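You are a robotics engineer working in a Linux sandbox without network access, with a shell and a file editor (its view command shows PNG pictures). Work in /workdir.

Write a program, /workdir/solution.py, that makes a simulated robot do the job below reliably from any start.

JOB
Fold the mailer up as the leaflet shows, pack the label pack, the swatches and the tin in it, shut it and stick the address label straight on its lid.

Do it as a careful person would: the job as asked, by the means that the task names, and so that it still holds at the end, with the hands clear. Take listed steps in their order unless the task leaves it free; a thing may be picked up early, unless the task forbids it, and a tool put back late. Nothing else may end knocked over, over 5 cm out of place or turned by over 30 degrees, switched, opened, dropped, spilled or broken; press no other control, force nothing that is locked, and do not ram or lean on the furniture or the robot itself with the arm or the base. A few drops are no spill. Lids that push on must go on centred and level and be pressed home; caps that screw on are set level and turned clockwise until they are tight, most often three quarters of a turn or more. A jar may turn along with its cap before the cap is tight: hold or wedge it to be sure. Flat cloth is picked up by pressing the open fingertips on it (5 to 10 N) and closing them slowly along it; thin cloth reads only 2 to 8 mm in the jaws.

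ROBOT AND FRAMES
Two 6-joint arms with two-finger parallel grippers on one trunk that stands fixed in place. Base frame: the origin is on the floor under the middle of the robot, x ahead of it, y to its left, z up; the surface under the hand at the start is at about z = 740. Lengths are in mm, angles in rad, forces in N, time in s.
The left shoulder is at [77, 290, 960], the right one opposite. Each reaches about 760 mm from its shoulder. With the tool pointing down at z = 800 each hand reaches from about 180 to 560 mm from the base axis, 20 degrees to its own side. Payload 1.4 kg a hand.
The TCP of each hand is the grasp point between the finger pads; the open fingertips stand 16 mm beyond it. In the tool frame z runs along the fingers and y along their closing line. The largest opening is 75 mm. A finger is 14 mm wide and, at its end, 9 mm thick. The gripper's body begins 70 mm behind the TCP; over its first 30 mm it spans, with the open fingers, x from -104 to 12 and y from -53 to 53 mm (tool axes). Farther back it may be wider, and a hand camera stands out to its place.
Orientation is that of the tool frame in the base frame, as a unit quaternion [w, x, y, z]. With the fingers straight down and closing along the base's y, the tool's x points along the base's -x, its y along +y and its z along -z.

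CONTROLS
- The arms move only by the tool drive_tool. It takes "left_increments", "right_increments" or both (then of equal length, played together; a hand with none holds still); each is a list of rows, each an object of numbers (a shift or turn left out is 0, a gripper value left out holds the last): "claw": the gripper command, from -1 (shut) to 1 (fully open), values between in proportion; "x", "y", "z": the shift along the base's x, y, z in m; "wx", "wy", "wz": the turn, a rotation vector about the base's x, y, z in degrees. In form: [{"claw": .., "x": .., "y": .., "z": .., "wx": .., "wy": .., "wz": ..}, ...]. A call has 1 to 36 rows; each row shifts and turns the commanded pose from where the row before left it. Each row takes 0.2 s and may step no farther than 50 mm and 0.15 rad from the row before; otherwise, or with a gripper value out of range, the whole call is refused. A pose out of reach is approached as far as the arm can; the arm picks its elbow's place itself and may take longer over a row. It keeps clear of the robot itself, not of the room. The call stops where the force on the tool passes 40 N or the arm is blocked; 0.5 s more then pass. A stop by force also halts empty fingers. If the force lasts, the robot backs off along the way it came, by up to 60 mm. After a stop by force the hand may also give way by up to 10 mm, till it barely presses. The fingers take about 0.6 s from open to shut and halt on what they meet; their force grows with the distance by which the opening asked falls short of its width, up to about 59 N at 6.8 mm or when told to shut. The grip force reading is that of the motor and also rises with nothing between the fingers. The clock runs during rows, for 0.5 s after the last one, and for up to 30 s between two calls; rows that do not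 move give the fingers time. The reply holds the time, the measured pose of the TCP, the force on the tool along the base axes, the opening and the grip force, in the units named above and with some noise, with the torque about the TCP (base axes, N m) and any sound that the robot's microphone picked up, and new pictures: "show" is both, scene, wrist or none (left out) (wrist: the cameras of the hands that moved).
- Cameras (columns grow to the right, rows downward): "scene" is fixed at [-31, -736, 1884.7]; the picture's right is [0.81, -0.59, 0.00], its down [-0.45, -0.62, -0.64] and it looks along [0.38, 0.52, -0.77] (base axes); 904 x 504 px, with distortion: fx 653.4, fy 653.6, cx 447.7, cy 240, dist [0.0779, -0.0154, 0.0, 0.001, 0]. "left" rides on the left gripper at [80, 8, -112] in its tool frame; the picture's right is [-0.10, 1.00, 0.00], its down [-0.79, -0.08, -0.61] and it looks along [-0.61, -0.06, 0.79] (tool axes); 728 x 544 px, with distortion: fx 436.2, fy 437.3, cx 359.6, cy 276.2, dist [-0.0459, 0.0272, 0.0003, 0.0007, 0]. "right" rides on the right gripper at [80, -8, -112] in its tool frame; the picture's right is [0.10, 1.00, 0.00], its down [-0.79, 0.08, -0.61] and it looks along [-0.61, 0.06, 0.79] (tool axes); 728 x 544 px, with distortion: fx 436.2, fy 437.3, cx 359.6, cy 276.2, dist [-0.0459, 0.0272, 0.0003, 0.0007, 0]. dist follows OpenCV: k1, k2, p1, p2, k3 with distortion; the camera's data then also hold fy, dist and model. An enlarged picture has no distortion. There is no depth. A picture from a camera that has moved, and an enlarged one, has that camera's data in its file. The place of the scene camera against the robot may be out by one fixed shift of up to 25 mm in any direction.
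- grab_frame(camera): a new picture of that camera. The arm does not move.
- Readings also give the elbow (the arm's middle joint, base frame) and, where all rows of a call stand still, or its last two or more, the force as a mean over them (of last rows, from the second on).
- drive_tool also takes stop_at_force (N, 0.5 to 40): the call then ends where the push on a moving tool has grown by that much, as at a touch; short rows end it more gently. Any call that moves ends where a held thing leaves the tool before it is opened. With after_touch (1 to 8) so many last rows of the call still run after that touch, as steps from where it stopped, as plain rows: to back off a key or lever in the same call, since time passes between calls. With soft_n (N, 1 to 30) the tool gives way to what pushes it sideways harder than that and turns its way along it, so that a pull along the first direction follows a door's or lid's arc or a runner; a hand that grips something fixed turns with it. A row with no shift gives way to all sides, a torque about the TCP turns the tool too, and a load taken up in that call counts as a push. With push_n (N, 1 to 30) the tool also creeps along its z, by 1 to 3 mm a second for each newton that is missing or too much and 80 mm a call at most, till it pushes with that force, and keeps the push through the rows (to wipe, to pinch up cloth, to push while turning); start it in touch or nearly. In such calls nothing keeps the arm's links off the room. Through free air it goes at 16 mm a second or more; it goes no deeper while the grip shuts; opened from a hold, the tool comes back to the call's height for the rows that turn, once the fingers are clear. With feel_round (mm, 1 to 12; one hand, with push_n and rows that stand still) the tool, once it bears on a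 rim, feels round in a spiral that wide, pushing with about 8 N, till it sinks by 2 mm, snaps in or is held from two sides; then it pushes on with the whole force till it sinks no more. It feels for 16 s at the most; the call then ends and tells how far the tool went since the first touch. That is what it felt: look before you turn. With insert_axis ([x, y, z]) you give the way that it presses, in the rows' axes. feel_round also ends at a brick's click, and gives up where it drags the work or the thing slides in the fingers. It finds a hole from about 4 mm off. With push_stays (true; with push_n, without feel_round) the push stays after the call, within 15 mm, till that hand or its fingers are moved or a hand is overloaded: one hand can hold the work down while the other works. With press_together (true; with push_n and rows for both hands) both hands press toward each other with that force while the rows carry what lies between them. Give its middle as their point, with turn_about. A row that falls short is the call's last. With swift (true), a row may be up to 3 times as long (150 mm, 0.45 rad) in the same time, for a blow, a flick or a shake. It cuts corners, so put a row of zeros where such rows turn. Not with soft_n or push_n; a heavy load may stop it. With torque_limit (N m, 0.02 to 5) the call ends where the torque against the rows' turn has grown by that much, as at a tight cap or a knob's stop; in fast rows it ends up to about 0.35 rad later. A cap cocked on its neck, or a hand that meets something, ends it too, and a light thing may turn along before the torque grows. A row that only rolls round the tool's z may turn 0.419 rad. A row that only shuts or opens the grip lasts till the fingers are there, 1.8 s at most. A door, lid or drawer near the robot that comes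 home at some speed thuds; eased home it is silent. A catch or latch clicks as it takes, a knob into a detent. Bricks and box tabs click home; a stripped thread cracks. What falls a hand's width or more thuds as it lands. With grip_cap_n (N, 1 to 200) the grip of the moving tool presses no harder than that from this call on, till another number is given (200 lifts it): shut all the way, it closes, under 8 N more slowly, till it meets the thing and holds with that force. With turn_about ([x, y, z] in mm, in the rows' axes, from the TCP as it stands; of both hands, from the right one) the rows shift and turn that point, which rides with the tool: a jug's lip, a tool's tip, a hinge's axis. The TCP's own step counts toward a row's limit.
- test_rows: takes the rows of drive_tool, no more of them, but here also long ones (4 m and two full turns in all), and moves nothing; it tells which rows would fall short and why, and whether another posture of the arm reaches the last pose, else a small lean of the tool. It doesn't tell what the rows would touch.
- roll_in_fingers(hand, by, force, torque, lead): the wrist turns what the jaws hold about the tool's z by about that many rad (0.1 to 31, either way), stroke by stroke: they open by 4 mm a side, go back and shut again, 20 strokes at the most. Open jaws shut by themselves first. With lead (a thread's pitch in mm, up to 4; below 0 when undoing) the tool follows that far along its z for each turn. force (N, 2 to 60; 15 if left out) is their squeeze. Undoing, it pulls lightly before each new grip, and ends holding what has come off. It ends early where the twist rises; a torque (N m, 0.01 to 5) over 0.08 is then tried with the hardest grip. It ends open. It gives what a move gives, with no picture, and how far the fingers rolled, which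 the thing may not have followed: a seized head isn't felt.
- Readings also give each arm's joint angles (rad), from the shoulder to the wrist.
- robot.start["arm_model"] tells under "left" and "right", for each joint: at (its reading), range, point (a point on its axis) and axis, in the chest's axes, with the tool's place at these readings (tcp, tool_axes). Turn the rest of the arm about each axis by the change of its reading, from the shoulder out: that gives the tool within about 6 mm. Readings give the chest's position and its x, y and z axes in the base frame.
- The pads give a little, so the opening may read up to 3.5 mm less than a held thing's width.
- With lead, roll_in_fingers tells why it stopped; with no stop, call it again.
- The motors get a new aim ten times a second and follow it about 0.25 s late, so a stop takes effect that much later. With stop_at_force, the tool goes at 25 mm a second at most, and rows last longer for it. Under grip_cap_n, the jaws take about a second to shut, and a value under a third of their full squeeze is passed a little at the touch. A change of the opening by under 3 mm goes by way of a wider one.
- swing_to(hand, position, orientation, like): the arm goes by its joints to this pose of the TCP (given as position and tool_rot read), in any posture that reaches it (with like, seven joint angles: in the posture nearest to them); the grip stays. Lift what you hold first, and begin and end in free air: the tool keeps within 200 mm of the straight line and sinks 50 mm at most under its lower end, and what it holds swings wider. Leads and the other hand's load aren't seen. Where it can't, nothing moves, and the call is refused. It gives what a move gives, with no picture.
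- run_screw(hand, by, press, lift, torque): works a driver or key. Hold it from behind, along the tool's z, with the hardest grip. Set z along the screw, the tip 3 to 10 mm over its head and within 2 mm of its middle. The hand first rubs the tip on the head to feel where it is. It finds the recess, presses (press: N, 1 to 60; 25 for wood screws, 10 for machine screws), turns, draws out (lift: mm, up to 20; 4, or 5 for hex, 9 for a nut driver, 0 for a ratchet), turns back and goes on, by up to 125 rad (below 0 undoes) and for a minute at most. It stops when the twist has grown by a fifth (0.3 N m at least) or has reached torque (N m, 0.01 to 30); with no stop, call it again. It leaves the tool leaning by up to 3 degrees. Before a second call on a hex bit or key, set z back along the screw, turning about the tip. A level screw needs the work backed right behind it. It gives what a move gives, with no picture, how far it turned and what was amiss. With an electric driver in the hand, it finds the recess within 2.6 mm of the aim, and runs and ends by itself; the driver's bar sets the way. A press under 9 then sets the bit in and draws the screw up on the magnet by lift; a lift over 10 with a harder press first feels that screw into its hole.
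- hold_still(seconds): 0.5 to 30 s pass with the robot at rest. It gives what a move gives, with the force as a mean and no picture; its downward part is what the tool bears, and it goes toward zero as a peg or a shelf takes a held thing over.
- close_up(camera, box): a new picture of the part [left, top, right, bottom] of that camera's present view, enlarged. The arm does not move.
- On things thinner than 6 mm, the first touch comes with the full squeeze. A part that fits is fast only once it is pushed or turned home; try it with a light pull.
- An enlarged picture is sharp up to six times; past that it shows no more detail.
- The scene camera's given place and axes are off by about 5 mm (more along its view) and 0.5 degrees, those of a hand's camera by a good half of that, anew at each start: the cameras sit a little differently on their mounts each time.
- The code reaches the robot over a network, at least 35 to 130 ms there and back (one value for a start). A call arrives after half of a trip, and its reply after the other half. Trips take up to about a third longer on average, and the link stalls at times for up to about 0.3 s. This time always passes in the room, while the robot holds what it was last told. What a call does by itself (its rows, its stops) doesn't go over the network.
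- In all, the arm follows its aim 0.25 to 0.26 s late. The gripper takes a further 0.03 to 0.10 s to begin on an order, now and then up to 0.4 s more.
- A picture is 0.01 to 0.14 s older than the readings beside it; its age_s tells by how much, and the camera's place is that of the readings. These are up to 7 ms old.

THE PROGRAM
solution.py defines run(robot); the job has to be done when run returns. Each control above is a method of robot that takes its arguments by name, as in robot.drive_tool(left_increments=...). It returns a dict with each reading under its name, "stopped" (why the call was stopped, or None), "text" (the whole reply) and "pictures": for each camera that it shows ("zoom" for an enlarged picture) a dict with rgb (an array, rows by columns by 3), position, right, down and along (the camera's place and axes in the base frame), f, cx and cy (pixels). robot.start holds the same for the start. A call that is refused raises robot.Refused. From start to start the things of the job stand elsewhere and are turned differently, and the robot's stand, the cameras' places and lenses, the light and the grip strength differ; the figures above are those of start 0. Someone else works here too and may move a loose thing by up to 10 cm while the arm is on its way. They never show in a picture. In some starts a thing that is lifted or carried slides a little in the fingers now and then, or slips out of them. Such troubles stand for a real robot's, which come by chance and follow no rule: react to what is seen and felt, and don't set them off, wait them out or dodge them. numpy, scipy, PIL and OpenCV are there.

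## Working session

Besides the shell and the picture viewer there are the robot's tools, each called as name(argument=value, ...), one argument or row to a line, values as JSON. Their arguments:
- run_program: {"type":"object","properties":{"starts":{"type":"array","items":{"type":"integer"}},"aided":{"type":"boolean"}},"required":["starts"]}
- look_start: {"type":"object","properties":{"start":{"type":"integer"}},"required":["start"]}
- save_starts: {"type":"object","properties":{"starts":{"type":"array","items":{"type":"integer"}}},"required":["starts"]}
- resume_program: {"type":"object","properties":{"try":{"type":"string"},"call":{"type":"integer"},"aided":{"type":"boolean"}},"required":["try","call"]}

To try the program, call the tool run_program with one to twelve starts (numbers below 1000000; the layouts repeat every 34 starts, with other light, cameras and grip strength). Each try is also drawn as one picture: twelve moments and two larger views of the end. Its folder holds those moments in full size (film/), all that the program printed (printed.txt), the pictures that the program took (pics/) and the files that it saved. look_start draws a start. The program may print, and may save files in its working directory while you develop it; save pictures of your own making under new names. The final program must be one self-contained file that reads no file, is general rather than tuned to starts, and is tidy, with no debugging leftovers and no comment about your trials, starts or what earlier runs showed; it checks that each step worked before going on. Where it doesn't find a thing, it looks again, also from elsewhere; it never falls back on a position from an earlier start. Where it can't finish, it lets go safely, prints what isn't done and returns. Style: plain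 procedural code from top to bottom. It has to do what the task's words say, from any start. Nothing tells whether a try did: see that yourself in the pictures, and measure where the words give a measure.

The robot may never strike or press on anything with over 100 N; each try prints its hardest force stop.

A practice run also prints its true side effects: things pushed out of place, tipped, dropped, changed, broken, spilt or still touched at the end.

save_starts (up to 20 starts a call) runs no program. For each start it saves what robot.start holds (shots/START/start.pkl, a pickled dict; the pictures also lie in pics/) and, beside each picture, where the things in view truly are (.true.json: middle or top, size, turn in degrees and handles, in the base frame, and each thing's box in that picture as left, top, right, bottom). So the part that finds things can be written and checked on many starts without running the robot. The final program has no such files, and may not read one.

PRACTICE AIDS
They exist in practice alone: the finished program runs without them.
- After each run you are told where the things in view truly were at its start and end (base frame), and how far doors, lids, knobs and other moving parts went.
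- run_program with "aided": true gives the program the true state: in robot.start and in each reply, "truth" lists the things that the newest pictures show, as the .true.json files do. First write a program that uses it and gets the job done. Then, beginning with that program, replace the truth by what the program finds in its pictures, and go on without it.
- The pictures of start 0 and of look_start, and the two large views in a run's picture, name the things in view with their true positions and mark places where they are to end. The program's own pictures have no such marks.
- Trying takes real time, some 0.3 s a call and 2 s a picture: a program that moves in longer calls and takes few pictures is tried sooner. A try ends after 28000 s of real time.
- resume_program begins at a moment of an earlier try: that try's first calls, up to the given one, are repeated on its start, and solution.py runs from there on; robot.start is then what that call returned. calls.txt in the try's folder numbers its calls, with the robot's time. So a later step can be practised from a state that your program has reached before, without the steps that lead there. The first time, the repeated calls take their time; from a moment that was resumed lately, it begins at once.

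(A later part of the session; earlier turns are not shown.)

```bash
cd /workdir && ls && wc -l src/* solution.py
```

```text
__pycache__
dr
l2
l3
last
lg
mk
pics
runs
shots
solution.py
src
src_ctx10a
src_ctx11a
src_ctx7a
src_ctx8a
src_ctx9a
start0
tools
v
   344 src/a_core.py
    59 src/b_card.py
   289 src/b_vis.py
   101 src/b_wthings.py
   167 src/b_x_state.py
   157 src/c_act.py
    83 src/c_plan.py
   152 src/c_things.py
   401 src/d_fold.py
   172 src/dev.py
    30 src/e1.py
    16 src/e2.py
   153 src/e_lid.py
   154 src/f_label.py
    76 src/g_main.py
    41 src/kin0.py
    48 src/vis0.py
    22 src/x1.py
    33 src/x10.py
    42 src/x11.py
    17 src/x12.py
     7 src/x13.py
    12 src/x14.py
    14 src/x15.py
     7 src/x16.py
     3 src/x17.py
    45 src/x18.py
    42 src/x19.py
    16 src/x2.py
    16 src/x20.py
     4 src/x21.py
    12 src/x3.py
    17 src/x4.py
    15 src/x5.py
    17 src/x6.py
    33 src/x7.py
     9 src/x8.py
    26 src/x9.py
     9 src/z_wrap.py
  2322 solution.py
  5183 total
```

```bash
cd /workdir && cat src/a_core.py src/b_card.py
```

```text
import re
from types import SimpleNamespace

import cv2
import numpy as np
from scipy.optimize import least_squares
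from scipy.spatial.transform import Rotation

# Lengths are in mm and forces in N. Angles given by hand are in degrees.
TABLE = 740.0
CARD = 3.0
HANDS = ("left", "right")
X, Y, Z = np.eye(3)


class Trouble(Exception):
    """A step that cannot be finished."""


class Stopped(Trouble):
    """A move that the robot broke off."""


# ---------------------------------------------------------------- geometry

def rotation(vector):
    return cv2.Rodrigues(np.asarray(vector, float))[0]


def rotation_vector(matrix):
    return Rotation.from_matrix(matrix).as_rotvec()


def frame(matrix=np.eye(3), point=(0, 0, 0)):
    result = np.eye(4)
    result[:3, :3] = matrix
    result[:3, 3] = point
    return result


def shift(x=0.0, y=0.0, z=0.0):
    return frame(point=(x, y, z))


def turn(axis, degrees, point=(0, 0, 0)):
    matrix = rotation(unit(axis) * np.radians(degrees))
    return frame(matrix, np.asarray(point, float) - matrix @ point)


def flat(x, y, yaw, z=TABLE):
    return shift(x, y, z) @ turn(Z, yaw)


def yaw_of(pose):
    return np.degrees(np.arctan2(pose[1, 0], pose[0, 0]))


def wrap(degrees):
    return (degrees + 180) % 360 - 180


def unit(vector):
    return np.asarray(vector, float) / np.linalg.norm(vector)


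def inverse(pose):
    return frame(pose[:3, :3].T, -pose[:3, :3].T @ pose[:3, 3])


def carry(pose, points):
    return np.asarray(points, float) @ pose[:3, :3].T + pose[:3, 3]


def difference(goal, pose):
    return np.r_[goal[:3, 3] - pose[:3, 3], rotation_vector(goal[:3, :3] @ pose[:3, :3].T)]


def between(first, second, part):
    step = difference(second, first) * part
    return frame(rotation(step[3:]) @ first[:3, :3], first[:3, 3] + step[:3])


# ---------------------------------------------------------------- arms

JOINTS = [0, 1, 3, 4, 5, 6]
TIP = 16.0
STIFFNESS = np.array([80, 80, 80, 10, 10, 10.0])
PLAY = np.array([3.5, 2.0, 1.3, 3.0, 4.2, 4.0]) / 1000
FRICTION = np.array([[5, 26, 17, 22, 15, 18], [5, 22, 16, 22, 15, 18]]) / 1000
SAG = np.array([0, 0.6, 4.0, 4.5, 6.0, 0]) / 1000
ERROR_SPREAD = np.array([0.02, 0.02, 0.025, 0.035, 0.035, 0.06] + [0.008, 0.016, 0.008] + [4.0] * 3
                        + [0.005] * 3 + [3.0] * 3 + [0.0025] * 3 + [0.005] * 3)


def make_arm(start, name):
    model = start["arm_model"][name]
    chest = np.array([0, 0, round(start["chest position"][2])])
    axes = np.array(model["axis"])[JOINTS]
    arm = SimpleNamespace(
        name=name, side=1 if name == "left" else -1,
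        zero=np.array(model["at"])[JOINTS], limits=np.array(model["range"])[JOINTS],
        points=np.array(model["point"])[JOINTS] + chest,
        axes=axes / np.linalg.norm(axes, axis=1)[:, None],
        tool=frame(Rotation.from_matrix(np.array(model["tool_axes"]).T).as_matrix(),
                   np.array(model["tcp"]) + chest),
        error=np.zeros(len(ERROR_SPREAD)), lag=np.zeros(6), friction=FRICTION.copy(), opening=75.0,
        push=np.zeros(3), touch=TIP * Z, resting=0)
    arm.joints = arm.zero.copy()
    arm.lens = inverse(read_pose(start, name)) @ camera_pose(start["pictures"][name])
    return arm


def read_pose(reply, name):
    w, x, y, z = reply[name + "_tool_rot"]
    return frame(Rotation.from_quat([x, y, z, w]).as_matrix(), reply[name + "_position"])


def chain(arm, joints):
    """The tool's pose by the robot's own model, with each joint's axis and a point on it."""
    matrix, offset = np.eye(3), np.zeros(3)
    axes, points = np.empty((6, 3)), np.empty((6, 3))
    for i in range(6):
        axes[i], points[i] = matrix @ arm.axes[i], matrix @ arm.points[i] + offset
        matrix = matrix @ rotation(arm.axes[i] * (joints[i] - arm.zero[i]))
        offset = points[i] - matrix @ arm.points[i]
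    return frame(matrix, offset) @ arm.tool, axes, points


def jacobian(pose, axes, points):
    return np.vstack([np.cross(axes, pose[:3, 3] - points).T, axes.T])


def weight_torques(pose, axes, points):
    middles = np.array([points[0], (points[1] + points[2]) / 2, (points[2] + points[3]) / 2,
                        points[4], points[4], (2 * points[5] + pose[:3, 3]) / 3])
    weights = np.array([0, 1.3, 1.0, 0.8, 0, 0.8]) * 9.8e-3
    levers = (np.cumsum((middles * weights[:, None])[::-1], 0)[::-1]
              - points * np.cumsum(weights[::-1])[::-1, None])
    return axes[:, 1] * levers[:, 0] - axes[:, 0] * levers[:, 1]


def true_pose(arm, joints, lag, error=None):
    """Where the tool really is: the motors' angles with offsets, play and sag, on a leaning base."""
    error = arm.error if error is None else error
    bent = joints + error[:6] - (PLAY + error[18:]) * lag + SAG * weight_torques(*chain(arm, joints))
    lean = rotation(error[6:9])
    return frame(lean, arm.points[0] - lean @ arm.points[0] + error[9:12]) @ chain(arm, bent)[0]


def solve(arm, goal, seed, lag=None):
    """Joint angles for a pose (by the true model if lag is given) and how far they fall short."""
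    scale = np.array([1, 1, 1, 200, 200, 200.0])
    joints = np.array(seed, float)
    for _ in range(40):
        links = chain(arm, joints)
        miss = difference(goal, links[0] if lag is None else true_pose(arm, joints, lag)) * scale
        if np.abs(miss).max() < 0.05:
            break
        slope = jacobian(*links) * scale[:, None]
        step = np.linalg.solve(slope.T @ slope + 9 * np.eye(6), slope.T @ miss)
        joints = np.clip(joints + step * min(1, 0.4 / (np.abs(step).max() + 1e-9)), *arm.limits.T)
    return joints, np.linalg.norm(miss)


def take_readings(job, reply):
    job.reply = reply
    for arm in job.arms:
        if arm.name + "_position" in reply:
            before = arm.joints
            arm.joints = solve(arm, read_pose(reply, arm.name),
                               np.array(reply[arm.name + "_joint angles"])[JOINTS])[0]
            arm.moved = arm.joints - before
            arm.width = reply[arm.name + "_width"]
            arm.force = np.array(reply[arm.name + "_wrist_force"])
            arm.pose = true_pose(arm, arm.joints, arm.lag)


def reset_command(job, arm):
    """Set the arm's commanded pose to where it stands, so that the command is known."""
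    pose = chain(arm, arm.joints)[0]
    x, y, z, w = Rotation.from_matrix(pose[:3, :3]).as_quat()
    arm.command = arm.joints.copy()
    take_readings(job, job.robot.swing_to(hand=arm.name, position=pose[:3, 3].tolist(),
                                          orientation=[float(w), float(x), float(y), float(z)]))


def take_over(job, arm, reset=True):
    if reset:
        reset_command(job, arm)
    arm.aim, arm.goal, arm.push, arm.touch = arm.command.copy(), arm.pose, np.zeros(3), TIP * Z


def point(pose, opening=None, push=None, speed=None):
    """A waypoint: the tool's pose, the opening, the force to press with and the speed to it."""
    return SimpleNamespace(pose=pose, opening=opening, push=push, speed=speed)


def plan_steps(arms, paths, speed):
    """Cut the arms' paths into rows of equal number: (pose, opening, push) for each."""
    states = [(arm.goal, arm.opening, arm.push) for arm in arms]
    steps = [[] for _ in arms]
    for stage in range(max(len(path) for path in paths)):
        goals, count = [], 1
        for (pose, opening, push), path in zip(states, paths):
            way = path[stage] if stage < len(path) else point(pose, push=push)
            way = way if isinstance(way, SimpleNamespace) else point(way)
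            goal = (way.pose, opening if way.opening is None else way.opening,
                    np.zeros(3) if way.push is None else np.asarray(way.push, float))
            gap = difference(goal[0], pose)
            length = max(np.linalg.norm(gap[:3]), 260 * np.linalg.norm(gap[3:]))
            count = max(count, int(np.ceil(length / (0.2 * (way.speed or speed)) - 0.05)))
            goals.append(goal)
        for rows, state, goal in zip(steps, states, goals):
            for part in np.arange(1, count + 1) / count:
                rows.append((between(state[0], goal[0], part), goal[1], state[2] + (goal[2] - state[2]) * part))
        states = goals
    return steps


def joint_commands(arm, steps):
    """Commands that lead each joint by its friction, and by the torque for the wanted push."""
    commands = []
    for pose, opening, push in steps:
        joints, short = solve(arm, pose, arm.aim, arm.lag)
        if short > 6:
            raise Trouble(f"the {arm.name} hand cannot reach {np.round(pose[:3, 3])}")
        arm.lag = np.clip(arm.lag + (joints - arm.aim) / 0.003, -1, 1)
        arm.aim = solve(arm, pose, joints, arm.lag)[0]
        arm.resting = arm.resting + 1 if np.allclose(pose, arm.goal) and not push.any() else 0
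        arm.goal, arm.opening, arm.push = pose, opening, push
        commands.append((np.clip(arm.aim + lead_of(arm) * (0.3 if arm.resting else 1), *arm.limits.T), opening))
    return commands


def lead_of(arm):
    pose, axes, points = chain(arm, arm.aim)
    torque = np.cross(axes, carry(pose, arm.touch) - points) @ arm.push / 1000
    return arm.lag * np.where(arm.lag > 0, arm.friction[1], arm.friction[0]) + torque / STIFFNESS


def rows_for(arms, stages):
    """Rows of drive_tool for each arm, and for each row the stage that it belongs to."""
    rows, owners = [[] for _ in arms], []
    starts = [chain(arm, arm.command)[0] for arm in arms]
    for number, stage in enumerate(stages):
        ends = [chain(arm, joints)[0] for arm, (joints, _) in zip(arms, stage)]
        gaps = [difference(end, start) for end, start in zip(ends, starts)]
        count = int(max(max(np.linalg.norm(gap[:3]) / 49, np.linalg.norm(gap[3:]) / 0.148) for gap in gaps)) + 1
        if len(owners) + count > 36:
            break
        for own, gap, (_, opening) in zip(rows, gaps, stage):
            values = np.r_[gap[:3] / 1000, np.degrees(gap[3:])] / count
            row = dict(zip(("x", "y", "z", "wx", "wy", "wz"), values.tolist()))
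            own += [dict(row, claw=float(np.clip(opening / 37.5 - 1, -1, 1)))] * count
        owners += [number] * count
        starts = ends
    return rows, owners


def send(job, arms, commands, **options):
    """Play joint commands. Card that is being folded may lose touch with the jaws, which breaks
    a call off; the move then goes on from there. A stop makes both arms drop their commands."""
    stages = list(zip(*commands))
    while stages:
        rows, owners = rows_for(arms, stages)
        reply = job.robot.drive_tool(**{arm.name + "_increments": own for arm, own in zip(arms, rows)}, **options)
        take_readings(job, reply)
        job.clicks += reply["text"].count("click")
        overloaded = max(np.linalg.norm(arm.force) for arm in job.arms) > 38
        if not (reply["stopped"] or overloaded or "out of reach" in reply["text"]):
            for arm, (joints, _) in zip(arms, stages[owners[-1]]):
                arm.command = joints
            stages = stages[owners[-1] + 1:]
            continue
        idle = [arm for arm in job.arms if all(arm is not busy for busy in arms)]
        held = [(arm.command, arm.opening) for arm in idle]
        lost = re.search(r"row (\d+).*held thing left", reply["stopped"] or "")
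        for arm in job.arms:
            reset_command(job, arm)
        if not lost:
            for arm in arms:
                take_over(job, arm, reset=False)
            if idle and idle[0].push.any() and np.linalg.norm(idle[0].force) < 30:
                send(job, idle, [held])
            elif idle:
                take_over(job, idle[0], reset=False)
            raise Stopped("the arm was stopped: " + (reply["stopped"] or "it could not go on"))
        stages = [(*stage, *held) for stage in stages[owners[int(lost.group(1)) - 1]:]]
        arms = [*arms, *idle]


def move(job, *pairs, speed=120, within=None, **options):
    """Move arms along their paths together: move(job, arm, path, other arm, its path)."""
    arms = pairs[0::2]
    paths = [path if isinstance(path, list) else [path] for path in pairs[1::2]]
    steps = plan_steps(arms, paths, speed)
    send(job, arms, [joint_commands(arm, own) for arm, own in zip(arms, steps)], **options)
    for _ in range(4 if within else 0):
        off = [arm for arm in arms if not arm.push.any() and np.linalg.norm(arm.force) < 7
               and np.linalg.norm(carry(arm.goal, TIP * Z) - carry(arm.pose, TIP * Z)) > within]
        if not off:
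            break
        send(job, off, [[(trim(arm), arm.opening)] for arm in off])


def trim(arm):
    """A command that takes up what the joints still lack."""
    lack = arm.aim - arm.joints
    needed = np.abs(lack) > np.array([0.0012, 0.0012, 0.0015, 0.0025, 0.003, 0.006])
    onward = np.sign(lack) * arm.lag > 0.9
    band = np.where(lack > 0, arm.friction[1], arm.friction[0])
    command = np.where(onward, arm.command + lack, arm.aim + np.sign(lack) * band * 0.8)
    arm.lag = np.where(needed, np.sign(lack), arm.lag)
    arm.aim = solve(arm, arm.goal, arm.aim, arm.lag)[0]
    return np.clip(np.where(needed, command, 0.8 * arm.command + 0.2 * arm.joints), *arm.limits.T)


def swing(job, *pairs, speed=0.55):
    """Move arms by their joints through free air: swing(job, arm, pose, other arm, its pose)."""
    arms, goals = pairs[0::2], pairs[1::2]
    ends = [solve(arm, goal, posture(arm, goal), arm.lag)[0] for arm, goal in zip(arms, goals)]
    count = max(int(np.abs(end - arm.aim).max() / (0.2 * speed)) + 1 for arm, end in zip(arms, ends))
    paths = [[true_pose(arm, arm.aim + (end - arm.aim) * k / count, arm.lag) for k in range(1, count)] + [goal]
             for arm, end, goal in zip(arms, ends, goals)]
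    move(job, *(item for pair in zip(arms, paths) for item in pair), speed=400)


def posture(arm, goal):
    """A plain elbow-up posture to begin the search for a far pose from."""
    wrist = carry(goal, [-44, 0, -167]) - arm.points[0]
    heading = np.arctan2(wrist[1], wrist[0])
    roll = wrap(np.degrees(np.arctan2(-goal[0, 1], goal[1, 1]) - heading))
    return np.array([-arm.side * heading, 0.6, 1.5, 1.0, 1.57, np.radians(np.clip(roll, -110, 110)) * arm.side])


def hand(place, heading=0.0, lean=(0, 0, 0), grip=(0, 0, TIP)):
    """The tool's pose with its point `grip` at `place`. The fingers point down, the camera looks
    toward `heading`, and then the hand leans toward the direction of `lean` by its length in degrees."""
    pose = turn(Z, heading) @ frame(np.diag([-1.0, 1, -1]))
    if np.any(lean):
        pose = turn(np.cross(Z, lean), np.linalg.norm(lean)) @ pose
    return shift(*place) @ pose @ shift(*-np.asarray(grip, float))


# ---------------------------------------------------------------- the mailer

def mirrored(half):
    return half + [(-x, y) for x, y in half[::-1]]


def make_panels():
    """Each panel's parent, the way it points when flat, its crease's distance and its outline.
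    The mailer's x runs along its long side and its y toward the lid."""
    panels = {
        "base": (None, Y, 0, mirrored([(98.3, -59), (98.3, 59)])),
        "front": ("base", -Y, 59, mirrored([(0.1, -110.8), (5, -112.2), (9, -116.2), (11, -121.6),
                                            (95, -121.6), (95, -59)])),
        "back": ("base", Y, 59, mirrored([(95, 59), (95, 122)])),
        "lid": ("back", Y, 122, mirrored([(87.3, 122), (87.3, 236.4)])),
        "tuck": ("lid", Y, 236.4, mirrored([(82.2, 236.4), (82.2, 271.3), (80.5, 278.3), (75.5, 286.3),
                                            (68, 290.8), (60, 292.6)]))}
    ear = [(95, 62.2), (145.4, 62.2), (149.3, 66), (149.3, 103.7), (124.6, 117.5), (95, 119.8)]
    wing = [(87.3, 124.6), (95, 125.6), (104, 129.6), (114, 136.7), (122, 146.2), (132, 159.3),
            (140.4, 172.6), (140.4, 210.6), (87.3, 229.4)]
    inner = [(168.1, -55.8), (228.2, -53), (228.2, -42), (231, -40), (231, -22), (228.2, -20)]
    for side in (-1, 1):
        for name, parent, crease, outline in (
                ("front ear", "front", 95, [(x, -y) for x, y in ear[::-1]]),
                ("back ear", "back", 95, ear),
                ("wing", "lid", 87.3, wing),
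                ("outer", "base", 98.3, [(98.3, -59), (103, -60.2), (161.3, -60.2), (161.3, 60.2),
                                         (103, 60.2), (98.3, 59)]),
                ("top", ("outer", side), 161.3, [(161.3, -56), (168.1, -55.8), (168.1, 55.8), (161.3, 56)]),
                ("inner", ("top", side), 168.1, inner + [(x, -y) for x, y in inner[::-1]])):
            panels[name, side] = (parent, side * X, crease, [(side * x, y) for x, y in outline[::side]])
    return {name: SimpleNamespace(parent=parent, out=out, crease=crease, outline=np.array(outline, float))
            for name, (parent, out, crease, outline) in panels.items()}


PANELS = make_panels()
MIDDLE = 25 * Y


def fold_of(name, angle):
    panel = PANELS[name]
    return turn((panel.out[1], -panel.out[0], 0), angle, panel.out * panel.crease + Z * CARD / 2)


def panel_pose(name, angles):
    """How a panel has moved from where it lay in the flat blank, for these angles of the creases."""
    if name == "base":
        return np.eye(4)
    return panel_pose(PANELS[name].parent, angles) @ fold_of(name, angles.get(name, 0))


def course(start, goal, bulge=0.0, count=7):
    """The mailer's poses while it turns about its middle, which goes round by `bulge` toward the robot."""
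    first, last = carry(start, MIDDLE), carry(goal, MIDDLE)
    turn_by = wrap(yaw_of(goal) - yaw_of(start))
    return [flat(*(first + (last - first) * part - bulge * np.sin(np.pi * part) * X)[:2],
                 yaw_of(start) + turn_by * part) @ shift(*-MIDDLE) for part in np.linspace(0, 1, count)]
```

```bash
cd /workdir && cat src/g_main.py src/x21.py src/z_wrap.py src/dev.py mk
```

```text
# ---------------------------------------------------------------- the job

def survey(job):
    """Find the blank, the things and the free room, and learn the arms' errors on the way."""
    for arm in job.arms:
        take_over(job, arm)
    views = [view for place in SURVEY + CLOSE + [REST] for view in look_from(job, place, *job.arms)]
    if not learn_arms(job, views):
        raise Trouble("the blank was not found")
    for name in THINGS:
        job.things[name] = find_thing(job, views, name)
        if job.things[name] is None:
            raise Trouble(f"the {name} was not found")
    label = job.things["address label"] @ turn(Z, 0)
    if label[:2, 1] @ (label[:2, 3] - job.arms[1].points[0][:2]) < 0:
        job.things["address label"] = label @ turn(Z, 180)
    plan_places(job, views)


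def stage_a(job):
    for name in PACKED:
        park(job, name)
    observe(job)
    job.place = job.first
    bring_blank(job, job.first)


def stage_b(job):
    fold(job, "front", 17.5, pinch_front, tries=8)
    fold(job, "front", 70, lay_front)
    if job.angles["front"] < 84:
        observe(job, lay_front(job))
    job.place = job.second
    carry_box(job, job.second, job.bulge)


def stage_c(job):
    for side in (1, -1):
        fold(job, ("inner", side), 17, pinch_side, side, tries=8)
    for side in (1, -1):
        fold(job, ("back ear", side), 19, pinch_back_ear, side, tries=8)
        fold(job, ("back ear", side), 78, lay_back_ear, side)
    for side in (1, -1):
        fold(job, ("front ear", side), 75, fold_front_ear, side)


def stage_d(job):
    for side in (1, -1):
        work(job, "lock a side wall", lambda: side in job.locked, fold_side, side, far=12, askew=4)


def stage_e(job):
    job.place = flat(np.clip(job.edge + 64, 385, 405), 0, -90)
    settle(job, 15, 4)
    for name in PACKED:
        pack(job, name)
    observe(job)


def stage_f(job):
    exact = dict(far=12, askew=3)
    fold(job, "tuck", 68, fold_tuck, **exact)
    work(job, "crease the wings", lambda: min(job.angles["wing", -1], job.angles["wing", 1]) > 20, crease_wings, **exact)
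    fold(job, "lid", 25, lower_wings, **exact)
    work(job, "shut the lid", lambda: job.angles["lid"] > 88 and job.angles["tuck"] > 65, push_lid, far=60, askew=15)


def stage_g(job):
    shift_shut_box(job, flat(430, -10, -74))
    observe(job, {"lid": 95})
    stick_label(job)
    observe(job, {"lid": 97})
    smooth_label(job, -25)
    observe(job, {"lid": 97})
    check_label(job)
    observe(job, {"lid": 97})
def run(robot):
    global MARKS
    MARKS=not DRY
    STAGES(BEGIN(robot),'abcdefg')

_run=run
def run(robot):
    import traceback
    try: _run(robot)
    except Exception as e:
        LOG('EXC',repr(e)[:200],[(f.name,f.line[:50]) for f in traceback.extract_tb(e.__traceback__)[1:4]])
        if DRY: raise
        SPY.grab_frame(camera='scene'); LOG(ANG())
import pickle, time, glob, os
np.set_printoptions(suppress=True, linewidth=220, precision=1)
KNOWN=set()
class Spy:
    def __init__(s, robot, n=0):
        s.r=robot; s.n=n; s.start=robot.start; s.Refused=robot.Refused; s.truth={}; s.last=None; s.t=0; s.pic=0; s.seen=[]; s.fresh=False; s.recent=[]
    def known(s,l):
        k=re.sub(r'[-\d.]+','',l)[:25]; r=k in KNOWN; KNOWN.add(k); return r
    def __getattr__(s, k):
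        f=getattr(s.r,k)
        def g(**kw):
            s.n+=1; r=f(**kw); s.last=r; s.t=r.get('time',s.t); s.pic+=bool(r.get('pictures'))
            if r.get('truth') and r.get('pictures'): s.truth={**s.truth,**{t['name'].replace('mailer ',''):t for t in r['truth']}}; s.seen=[t['name'].replace('mailer ','') for t in r['truth']]; s.fresh=True; s.recent=(s.recent if k=='grab_frame' and kw['camera']!='scene' else [])+s.seen
            if k=='drive_tool': s.recent=[]
            for l in r['text'].split('\n'):
                if l.strip() and not l.startswith(('truth','time','left_','right_','chest','picture','pics')) and (k=='drive_tool' and any(w in l for w in('click','thud','sound','crack','heard','short','stopped')) or not s.known(l)): LOG('   ~',l[:200])
            return r
        return g
SPY=None; DRY=False
def LOG(*a):
    with open('log.txt','a') as f: print(f'[{SPY.n} {SPY.t:.0f}s]',*a,file=f)
SHORT={'front wall':'F','back wall':'B','lid':'L','tuck flap':'T'}
for s_,c_ in(('left','l'),('right','r')):
    for n_,k_ in(('front ear','fe'),('back ear','be'),('outer wall','O'),('wall top','P'),('inner wall','I'),('lid wing','W')): SHORT[s_+' '+n_]=c_+k_
def ANG(job=None):
    t=SPY.truth; o=' '.join(f"{k}{'=' if n in SPY.seen else '~'}{t[n]['now']:.0f}" for n,k in SHORT.items() if n in t and abs(t[n]['now'])>0.6)
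    if 'mailer' in t: o+=f" box={[int(x) for x in t['mailer']['centre']]},{t['mailer']['yaw']:.0f},t{t['mailer']['tilt']}"
    return o
def ST(job,tag,*arms):
    o=''
    for a in arms:
        I=inverse(job.box); p=carry(I@a.pose,TIP*Z); o+=f' {a.name[0]}:tip{p} err{p-carry(I@a.goal,TIP*Z)} F{I[:3,:3]@a.force} w{a.width:.0f}'
    LOG(tag,o,ANG() if getattr(SPY,'fresh',0) is True else ''); SPY.fresh=False
def SNAP(job,tag,cams=('scene',),at=(0,40,30),size=260):
    for c in cams:
        if c=='scene':
            p=job.scene; C=camera_pose(p); P=carry(job.box,at); uv=project(p,C,P); w=size*p['f']/np.linalg.norm(P-C[:3,3])
            b=[max(0,int(uv[0]-w)),max(0,int(uv[1]-w*.56)),min(903,int(uv[0]+w)),min(503,int(uv[1]+w*.56))]
            im=SPY.close_up(camera='scene',box=b)['pictures']['zoom']['rgb']
        else: im=SPY.grab_frame(camera=c)['pictures'][c]['rgb']
        im=im[:,:,::-1].copy(); cv2.putText(im,f'{SPY.n} {tag}',(5,28),0,1,(0,0,255),2); cv2.imwrite(f's{SPY.n:04d}_{tag}_{c}.jpg',im)
def SAVE(job,tag):
    r=job.robot; job.robot=None; rp=job.reply; job.reply=None
    pickle.dump((job,SPY.n),open(f'ck_{tag}.pkl','wb')); job.robot=r; job.reply=rp; LOG('CHECKPOINT',tag,'call',SPY.n)
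def LOAD(robot,path):
    global SPY
    job,n=pickle.load(open(path,'rb')); SPY=job.robot=Spy(robot,n)
    job.clicks=0
    for a in job.arms: a.__dict__.setdefault('touch',TIP*Z); a.resting=0; a.error=np.r_[a.error,np.zeros(len(ERROR_SPREAD)-len(a.error))]; a.friction=FRICTION.copy()
    return job
def NEW(robot):
    global SPY
    SPY=Spy(robot)
    job=SimpleNamespace(robot=SPY,arms=[make_arm(robot.start,n) for n in HANDS],sightings=[],placings=[],clicks=0,locked=[],things={},angles={k:0. for k in PANELS},scene=robot.start['pictures']['scene'])
    take_readings(job,robot.start)
    return job
def TRUE(job):
    t=SPY.truth; m=t['mailer']; P=[];Q=[]
    loc={'front wall':(0,-59),'back wall':(0,59),'left outer wall':(-98.3,0),'right outer wall':(98.3,0)}
    return flat(*m['centre'][:2],m['yaw'])
def SEE(job,*arms):
    job.placings.append(np.array([*job.box[:2,3],yaw_of(job.box)]))
    ok=[note_blank(job,hand_view(job,a)) for a in arms]
    if not DRY: LOG('see',ok,calibrate(job),job.placings[-1],ANG())
_tr=take_readings
def take_readings(job,reply):
    _tr(job,reply)
    with open('rec.pkl','ab') as f:
        for a in job.arms:
            if hasattr(a,'aim') and a.name+'_moment' in reply: pickle.dump((SPY.n,a.name,a.width,a.aim.copy(),a.joints.copy(),a.lag.copy(),a.push.copy(),a.force.copy(),np.array(reply[a.name+'_moment']),a.pose.copy()),f)
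def RESUME(robot,path,n,box=None):
    job=LOAD(robot,path); SPY.n=n
    if not DRY:
        take_readings(job,robot.start)
        for a in job.arms: a.push=np.zeros(3); take_over(job,a); a.opening=a.width
        for a in job.arms:
            if np.abs(difference(a.goal,rest_pose(a))[:3]).max()<25: a.goal=rest_pose(a)
    if box: job.box=flat(*box)
    return job
def TPOSE(job,name,z=TABLE):
    m=SPY.truth[name]; return job.D@flat(*m['centre'][:2],m['yaw'],z)
def TBOX(job):
    if not DRY: job.box=TPOSE(job,'mailer')
TN={'front':'front wall','back':'back wall','lid':'lid','tuck':'tuck flap'}
for s_,w_ in((-1,'left'),(1,'right')):
    for k_,n_ in(('front ear','front ear'),('back ear','back ear'),('outer','outer wall'),('top','wall top'),('inner','inner wall'),('wing','lid wing')): TN[k_,s_]=w_+' '+n_
def TSTATE(job):
    if not hasattr(job,'angles'): job.angles={k:0. for k in TN}
    for k,n in TN.items():
        if n in SPY.truth: job.angles[k]=SPY.truth[n]['now']
    TBOX(job)
MARKS=True; PICS=()
def MARK(job,tag,*arms):
    if not MARKS: return
    if PICS: SNAP(job,str(tag).replace(' ',''),[a.name if c=='hand' else c for c in PICS for a in arms[:1]])
    else: SPY.grab_frame(camera='scene')
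    ST(job,tag,*arms)
def short(k): return k if isinstance(k,str) else ''.join(w[0] for w in k[0].split())+'-+'[k[1]>0]
def CHECK(job,box,angles,share,expected):
    SPY.fresh=False; T=SPY.truth; seen=set(SPY.recent); SPY.recent=[]
    with open('states.pkl','ab') as f: pickle.dump((SPY.n,dict(T),job.D,box,angles,seen),f)
    o=f'==> ({box[0,3]:.0f},{box[1,3]:.0f},{yaw_of(box):.0f}) sh{share:.2f}'
    if 'mailer' in seen:
        d=inverse(TPOSE(job,'mailer'))@box
        if np.abs(d[:2,3]).max()>2.5 or abs(yaw_of(d))>1.4: o+=f' OFF{d[:2,3]} {yaw_of(d):.1f} t{T["mailer"]["tilt"]}'
    for k in FOLDS:
        t=T[TN[k]]['now'] if TN[k] in seen else None; off=t is not None and abs(t-angles[k])>4
        if off or k in(expected or {}) and (len(expected)<9 or abs(angles[k]-job.angles[k])>4): o+=f' {short(k)}:{angles[k]:.0f}'+(f'!{t:.0f}' if off else '')
    LOG(o)
_ob=observe
def observe(job,expected=None):
    global TAG
    TAG=('observe',expected or {},dict(job.angles),job.box.copy())
    if not DRY: _ob(job,expected); TAG=''; return
    free=[a for a in job.arms if not a.push.any()]
    for a in free: a.opening=75
    look_from(job,REST,*free); job.angles.update(expected or {})
    if job.angles['front']==0 and getattr(job,'dry',0): job.box=job.first
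    job.dry=1
_sl=see_label
def see_label(job):
    global TAG,fit_label
    if DRY: fit_label=lambda v,p,hanging=0:(p,1)
    TAG='label'; p=_sl(job); TAG=''
    if 'address label' in SPY.truth and not DRY: d=inverse(TPOSE(job,'address label',815))@p; LOG('label vs truth',d[:3,3],round((yaw_of(d)+90)%180-90,1))
    return p
def ZOOM(job,tag,arm,at,size):
    p=SPY.grab_frame(camera=arm.name)['pictures'][arm.name]; C=arm.pose@lens_of(arm); P=carry(job.box,at); uv=project(p,C,P); w=size*p['f']/np.linalg.norm(P-C[:3,3])
    if DRY: return
    b=[max(0,int(uv[0]-w)),max(0,int(uv[1]-w*.75)),min(727,int(uv[0]+w)),min(543,int(uv[1]+w*.75))]
    im=SPY.close_up(camera=arm.name,box=b)['pictures']['zoom']['rgb'][:,:,::-1].copy(); cv2.putText(im,f'{SPY.n} {tag}',(5,28),0,1,(0,0,255),2); cv2.imwrite(f's{SPY.n:04d}_{tag}.jpg',im)
def LAB(job):
    T=SPY.truth; t=T.get('address label')
    if t and not DRY and 'lid' in T: m=T['mailer']; LOG('   label-goal',carry(inverse(flat(*T['lid']['centre'][:2],m['yaw'])),np.array(t['centre']))-(20,0,0),round((t['yaw']-m['yaw']+90)%180-90,1),np.array(t['foot_top_z'])-740)
_las=look_at_spot
def look_at_spot(job):
    global TAG
    TAG='hang' if job.arms[1].opening<1 else 'end'; v=_las(job); TAG=''
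    if not DRY: ZOOM(job,'spot',job.arms[0],(20,10,70),85)
    return v
_hv=hand_view
TAG=''
def hand_view(job,arm):
    v=_hv(job,arm)
    if not DRY:
        p={k:x for k,x in v.picture.items() if k!='rgb'}
        with open('views.pkl','ab') as f:
            pickle.dump(dict(n=SPY.n,tag=TAG,name=arm.name,png=cv2.imencode('.png',v.picture['rgb'])[1],picture=p,truth=dict(SPY.truth),seen=list(SPY.seen),
                arms=[dict(joints=a.joints.copy(),lag=a.lag.copy(),width=a.width,error=a.error.copy()) for a in job.arms],box=getattr(job,'box',None),angles=dict(getattr(job,'angles',{}))),f)
    return v

def BEGIN(robot):
    job=NEW(robot)
    if DRY:
        for a in job.arms: take_over(job,a)
        j=pickle.load(open(os.environ.get('JOB','/workdir/v/job.pkl'),'rb')); job.__dict__.update(j); job.angles={k:0. for k in PANELS}; job.D=np.eye(4); return job
    pickle.dump(dict(robot.start),open('start.pkl','wb'))
    survey(job); m=SPY.truth.get('mailer'); job.D=job.box@inverse(flat(*m['centre'][:2],m['yaw'])) if m else np.eye(4)
    LOG('survey',len(job.sightings),round(calibrate(job),2),'edge',job.edge,'first',job.first[:2,3],round(yaw_of(job.first)),job.bulge,'second',job.second[:2,3],round(yaw_of(job.second)))
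    return job
if True:
    _seek=seek
    def seek(job,arm,name): return True if DRY else _seek(job,arm,name)
    _ip=is_packed
    def is_packed(job,v,name): return True if DRY else _ip(job,v,name)
    _ho=holds
    def holds(arm,name): return True if DRY else _ho(arm,name)
    _ls=lock_side
    def lock_side(job,side): return _ls(job,side) or DRY
def STAGES(job,letters):
    for c in letters:
        globals()['stage_'+c](job); SAVE(job,c)
#!/bin/bash
cd /workdir; (cat src/[a-w]_*.py 2>/dev/null; cat src/dev.py src/$1; echo; cat src/z_wrap.py) > solution.py
```

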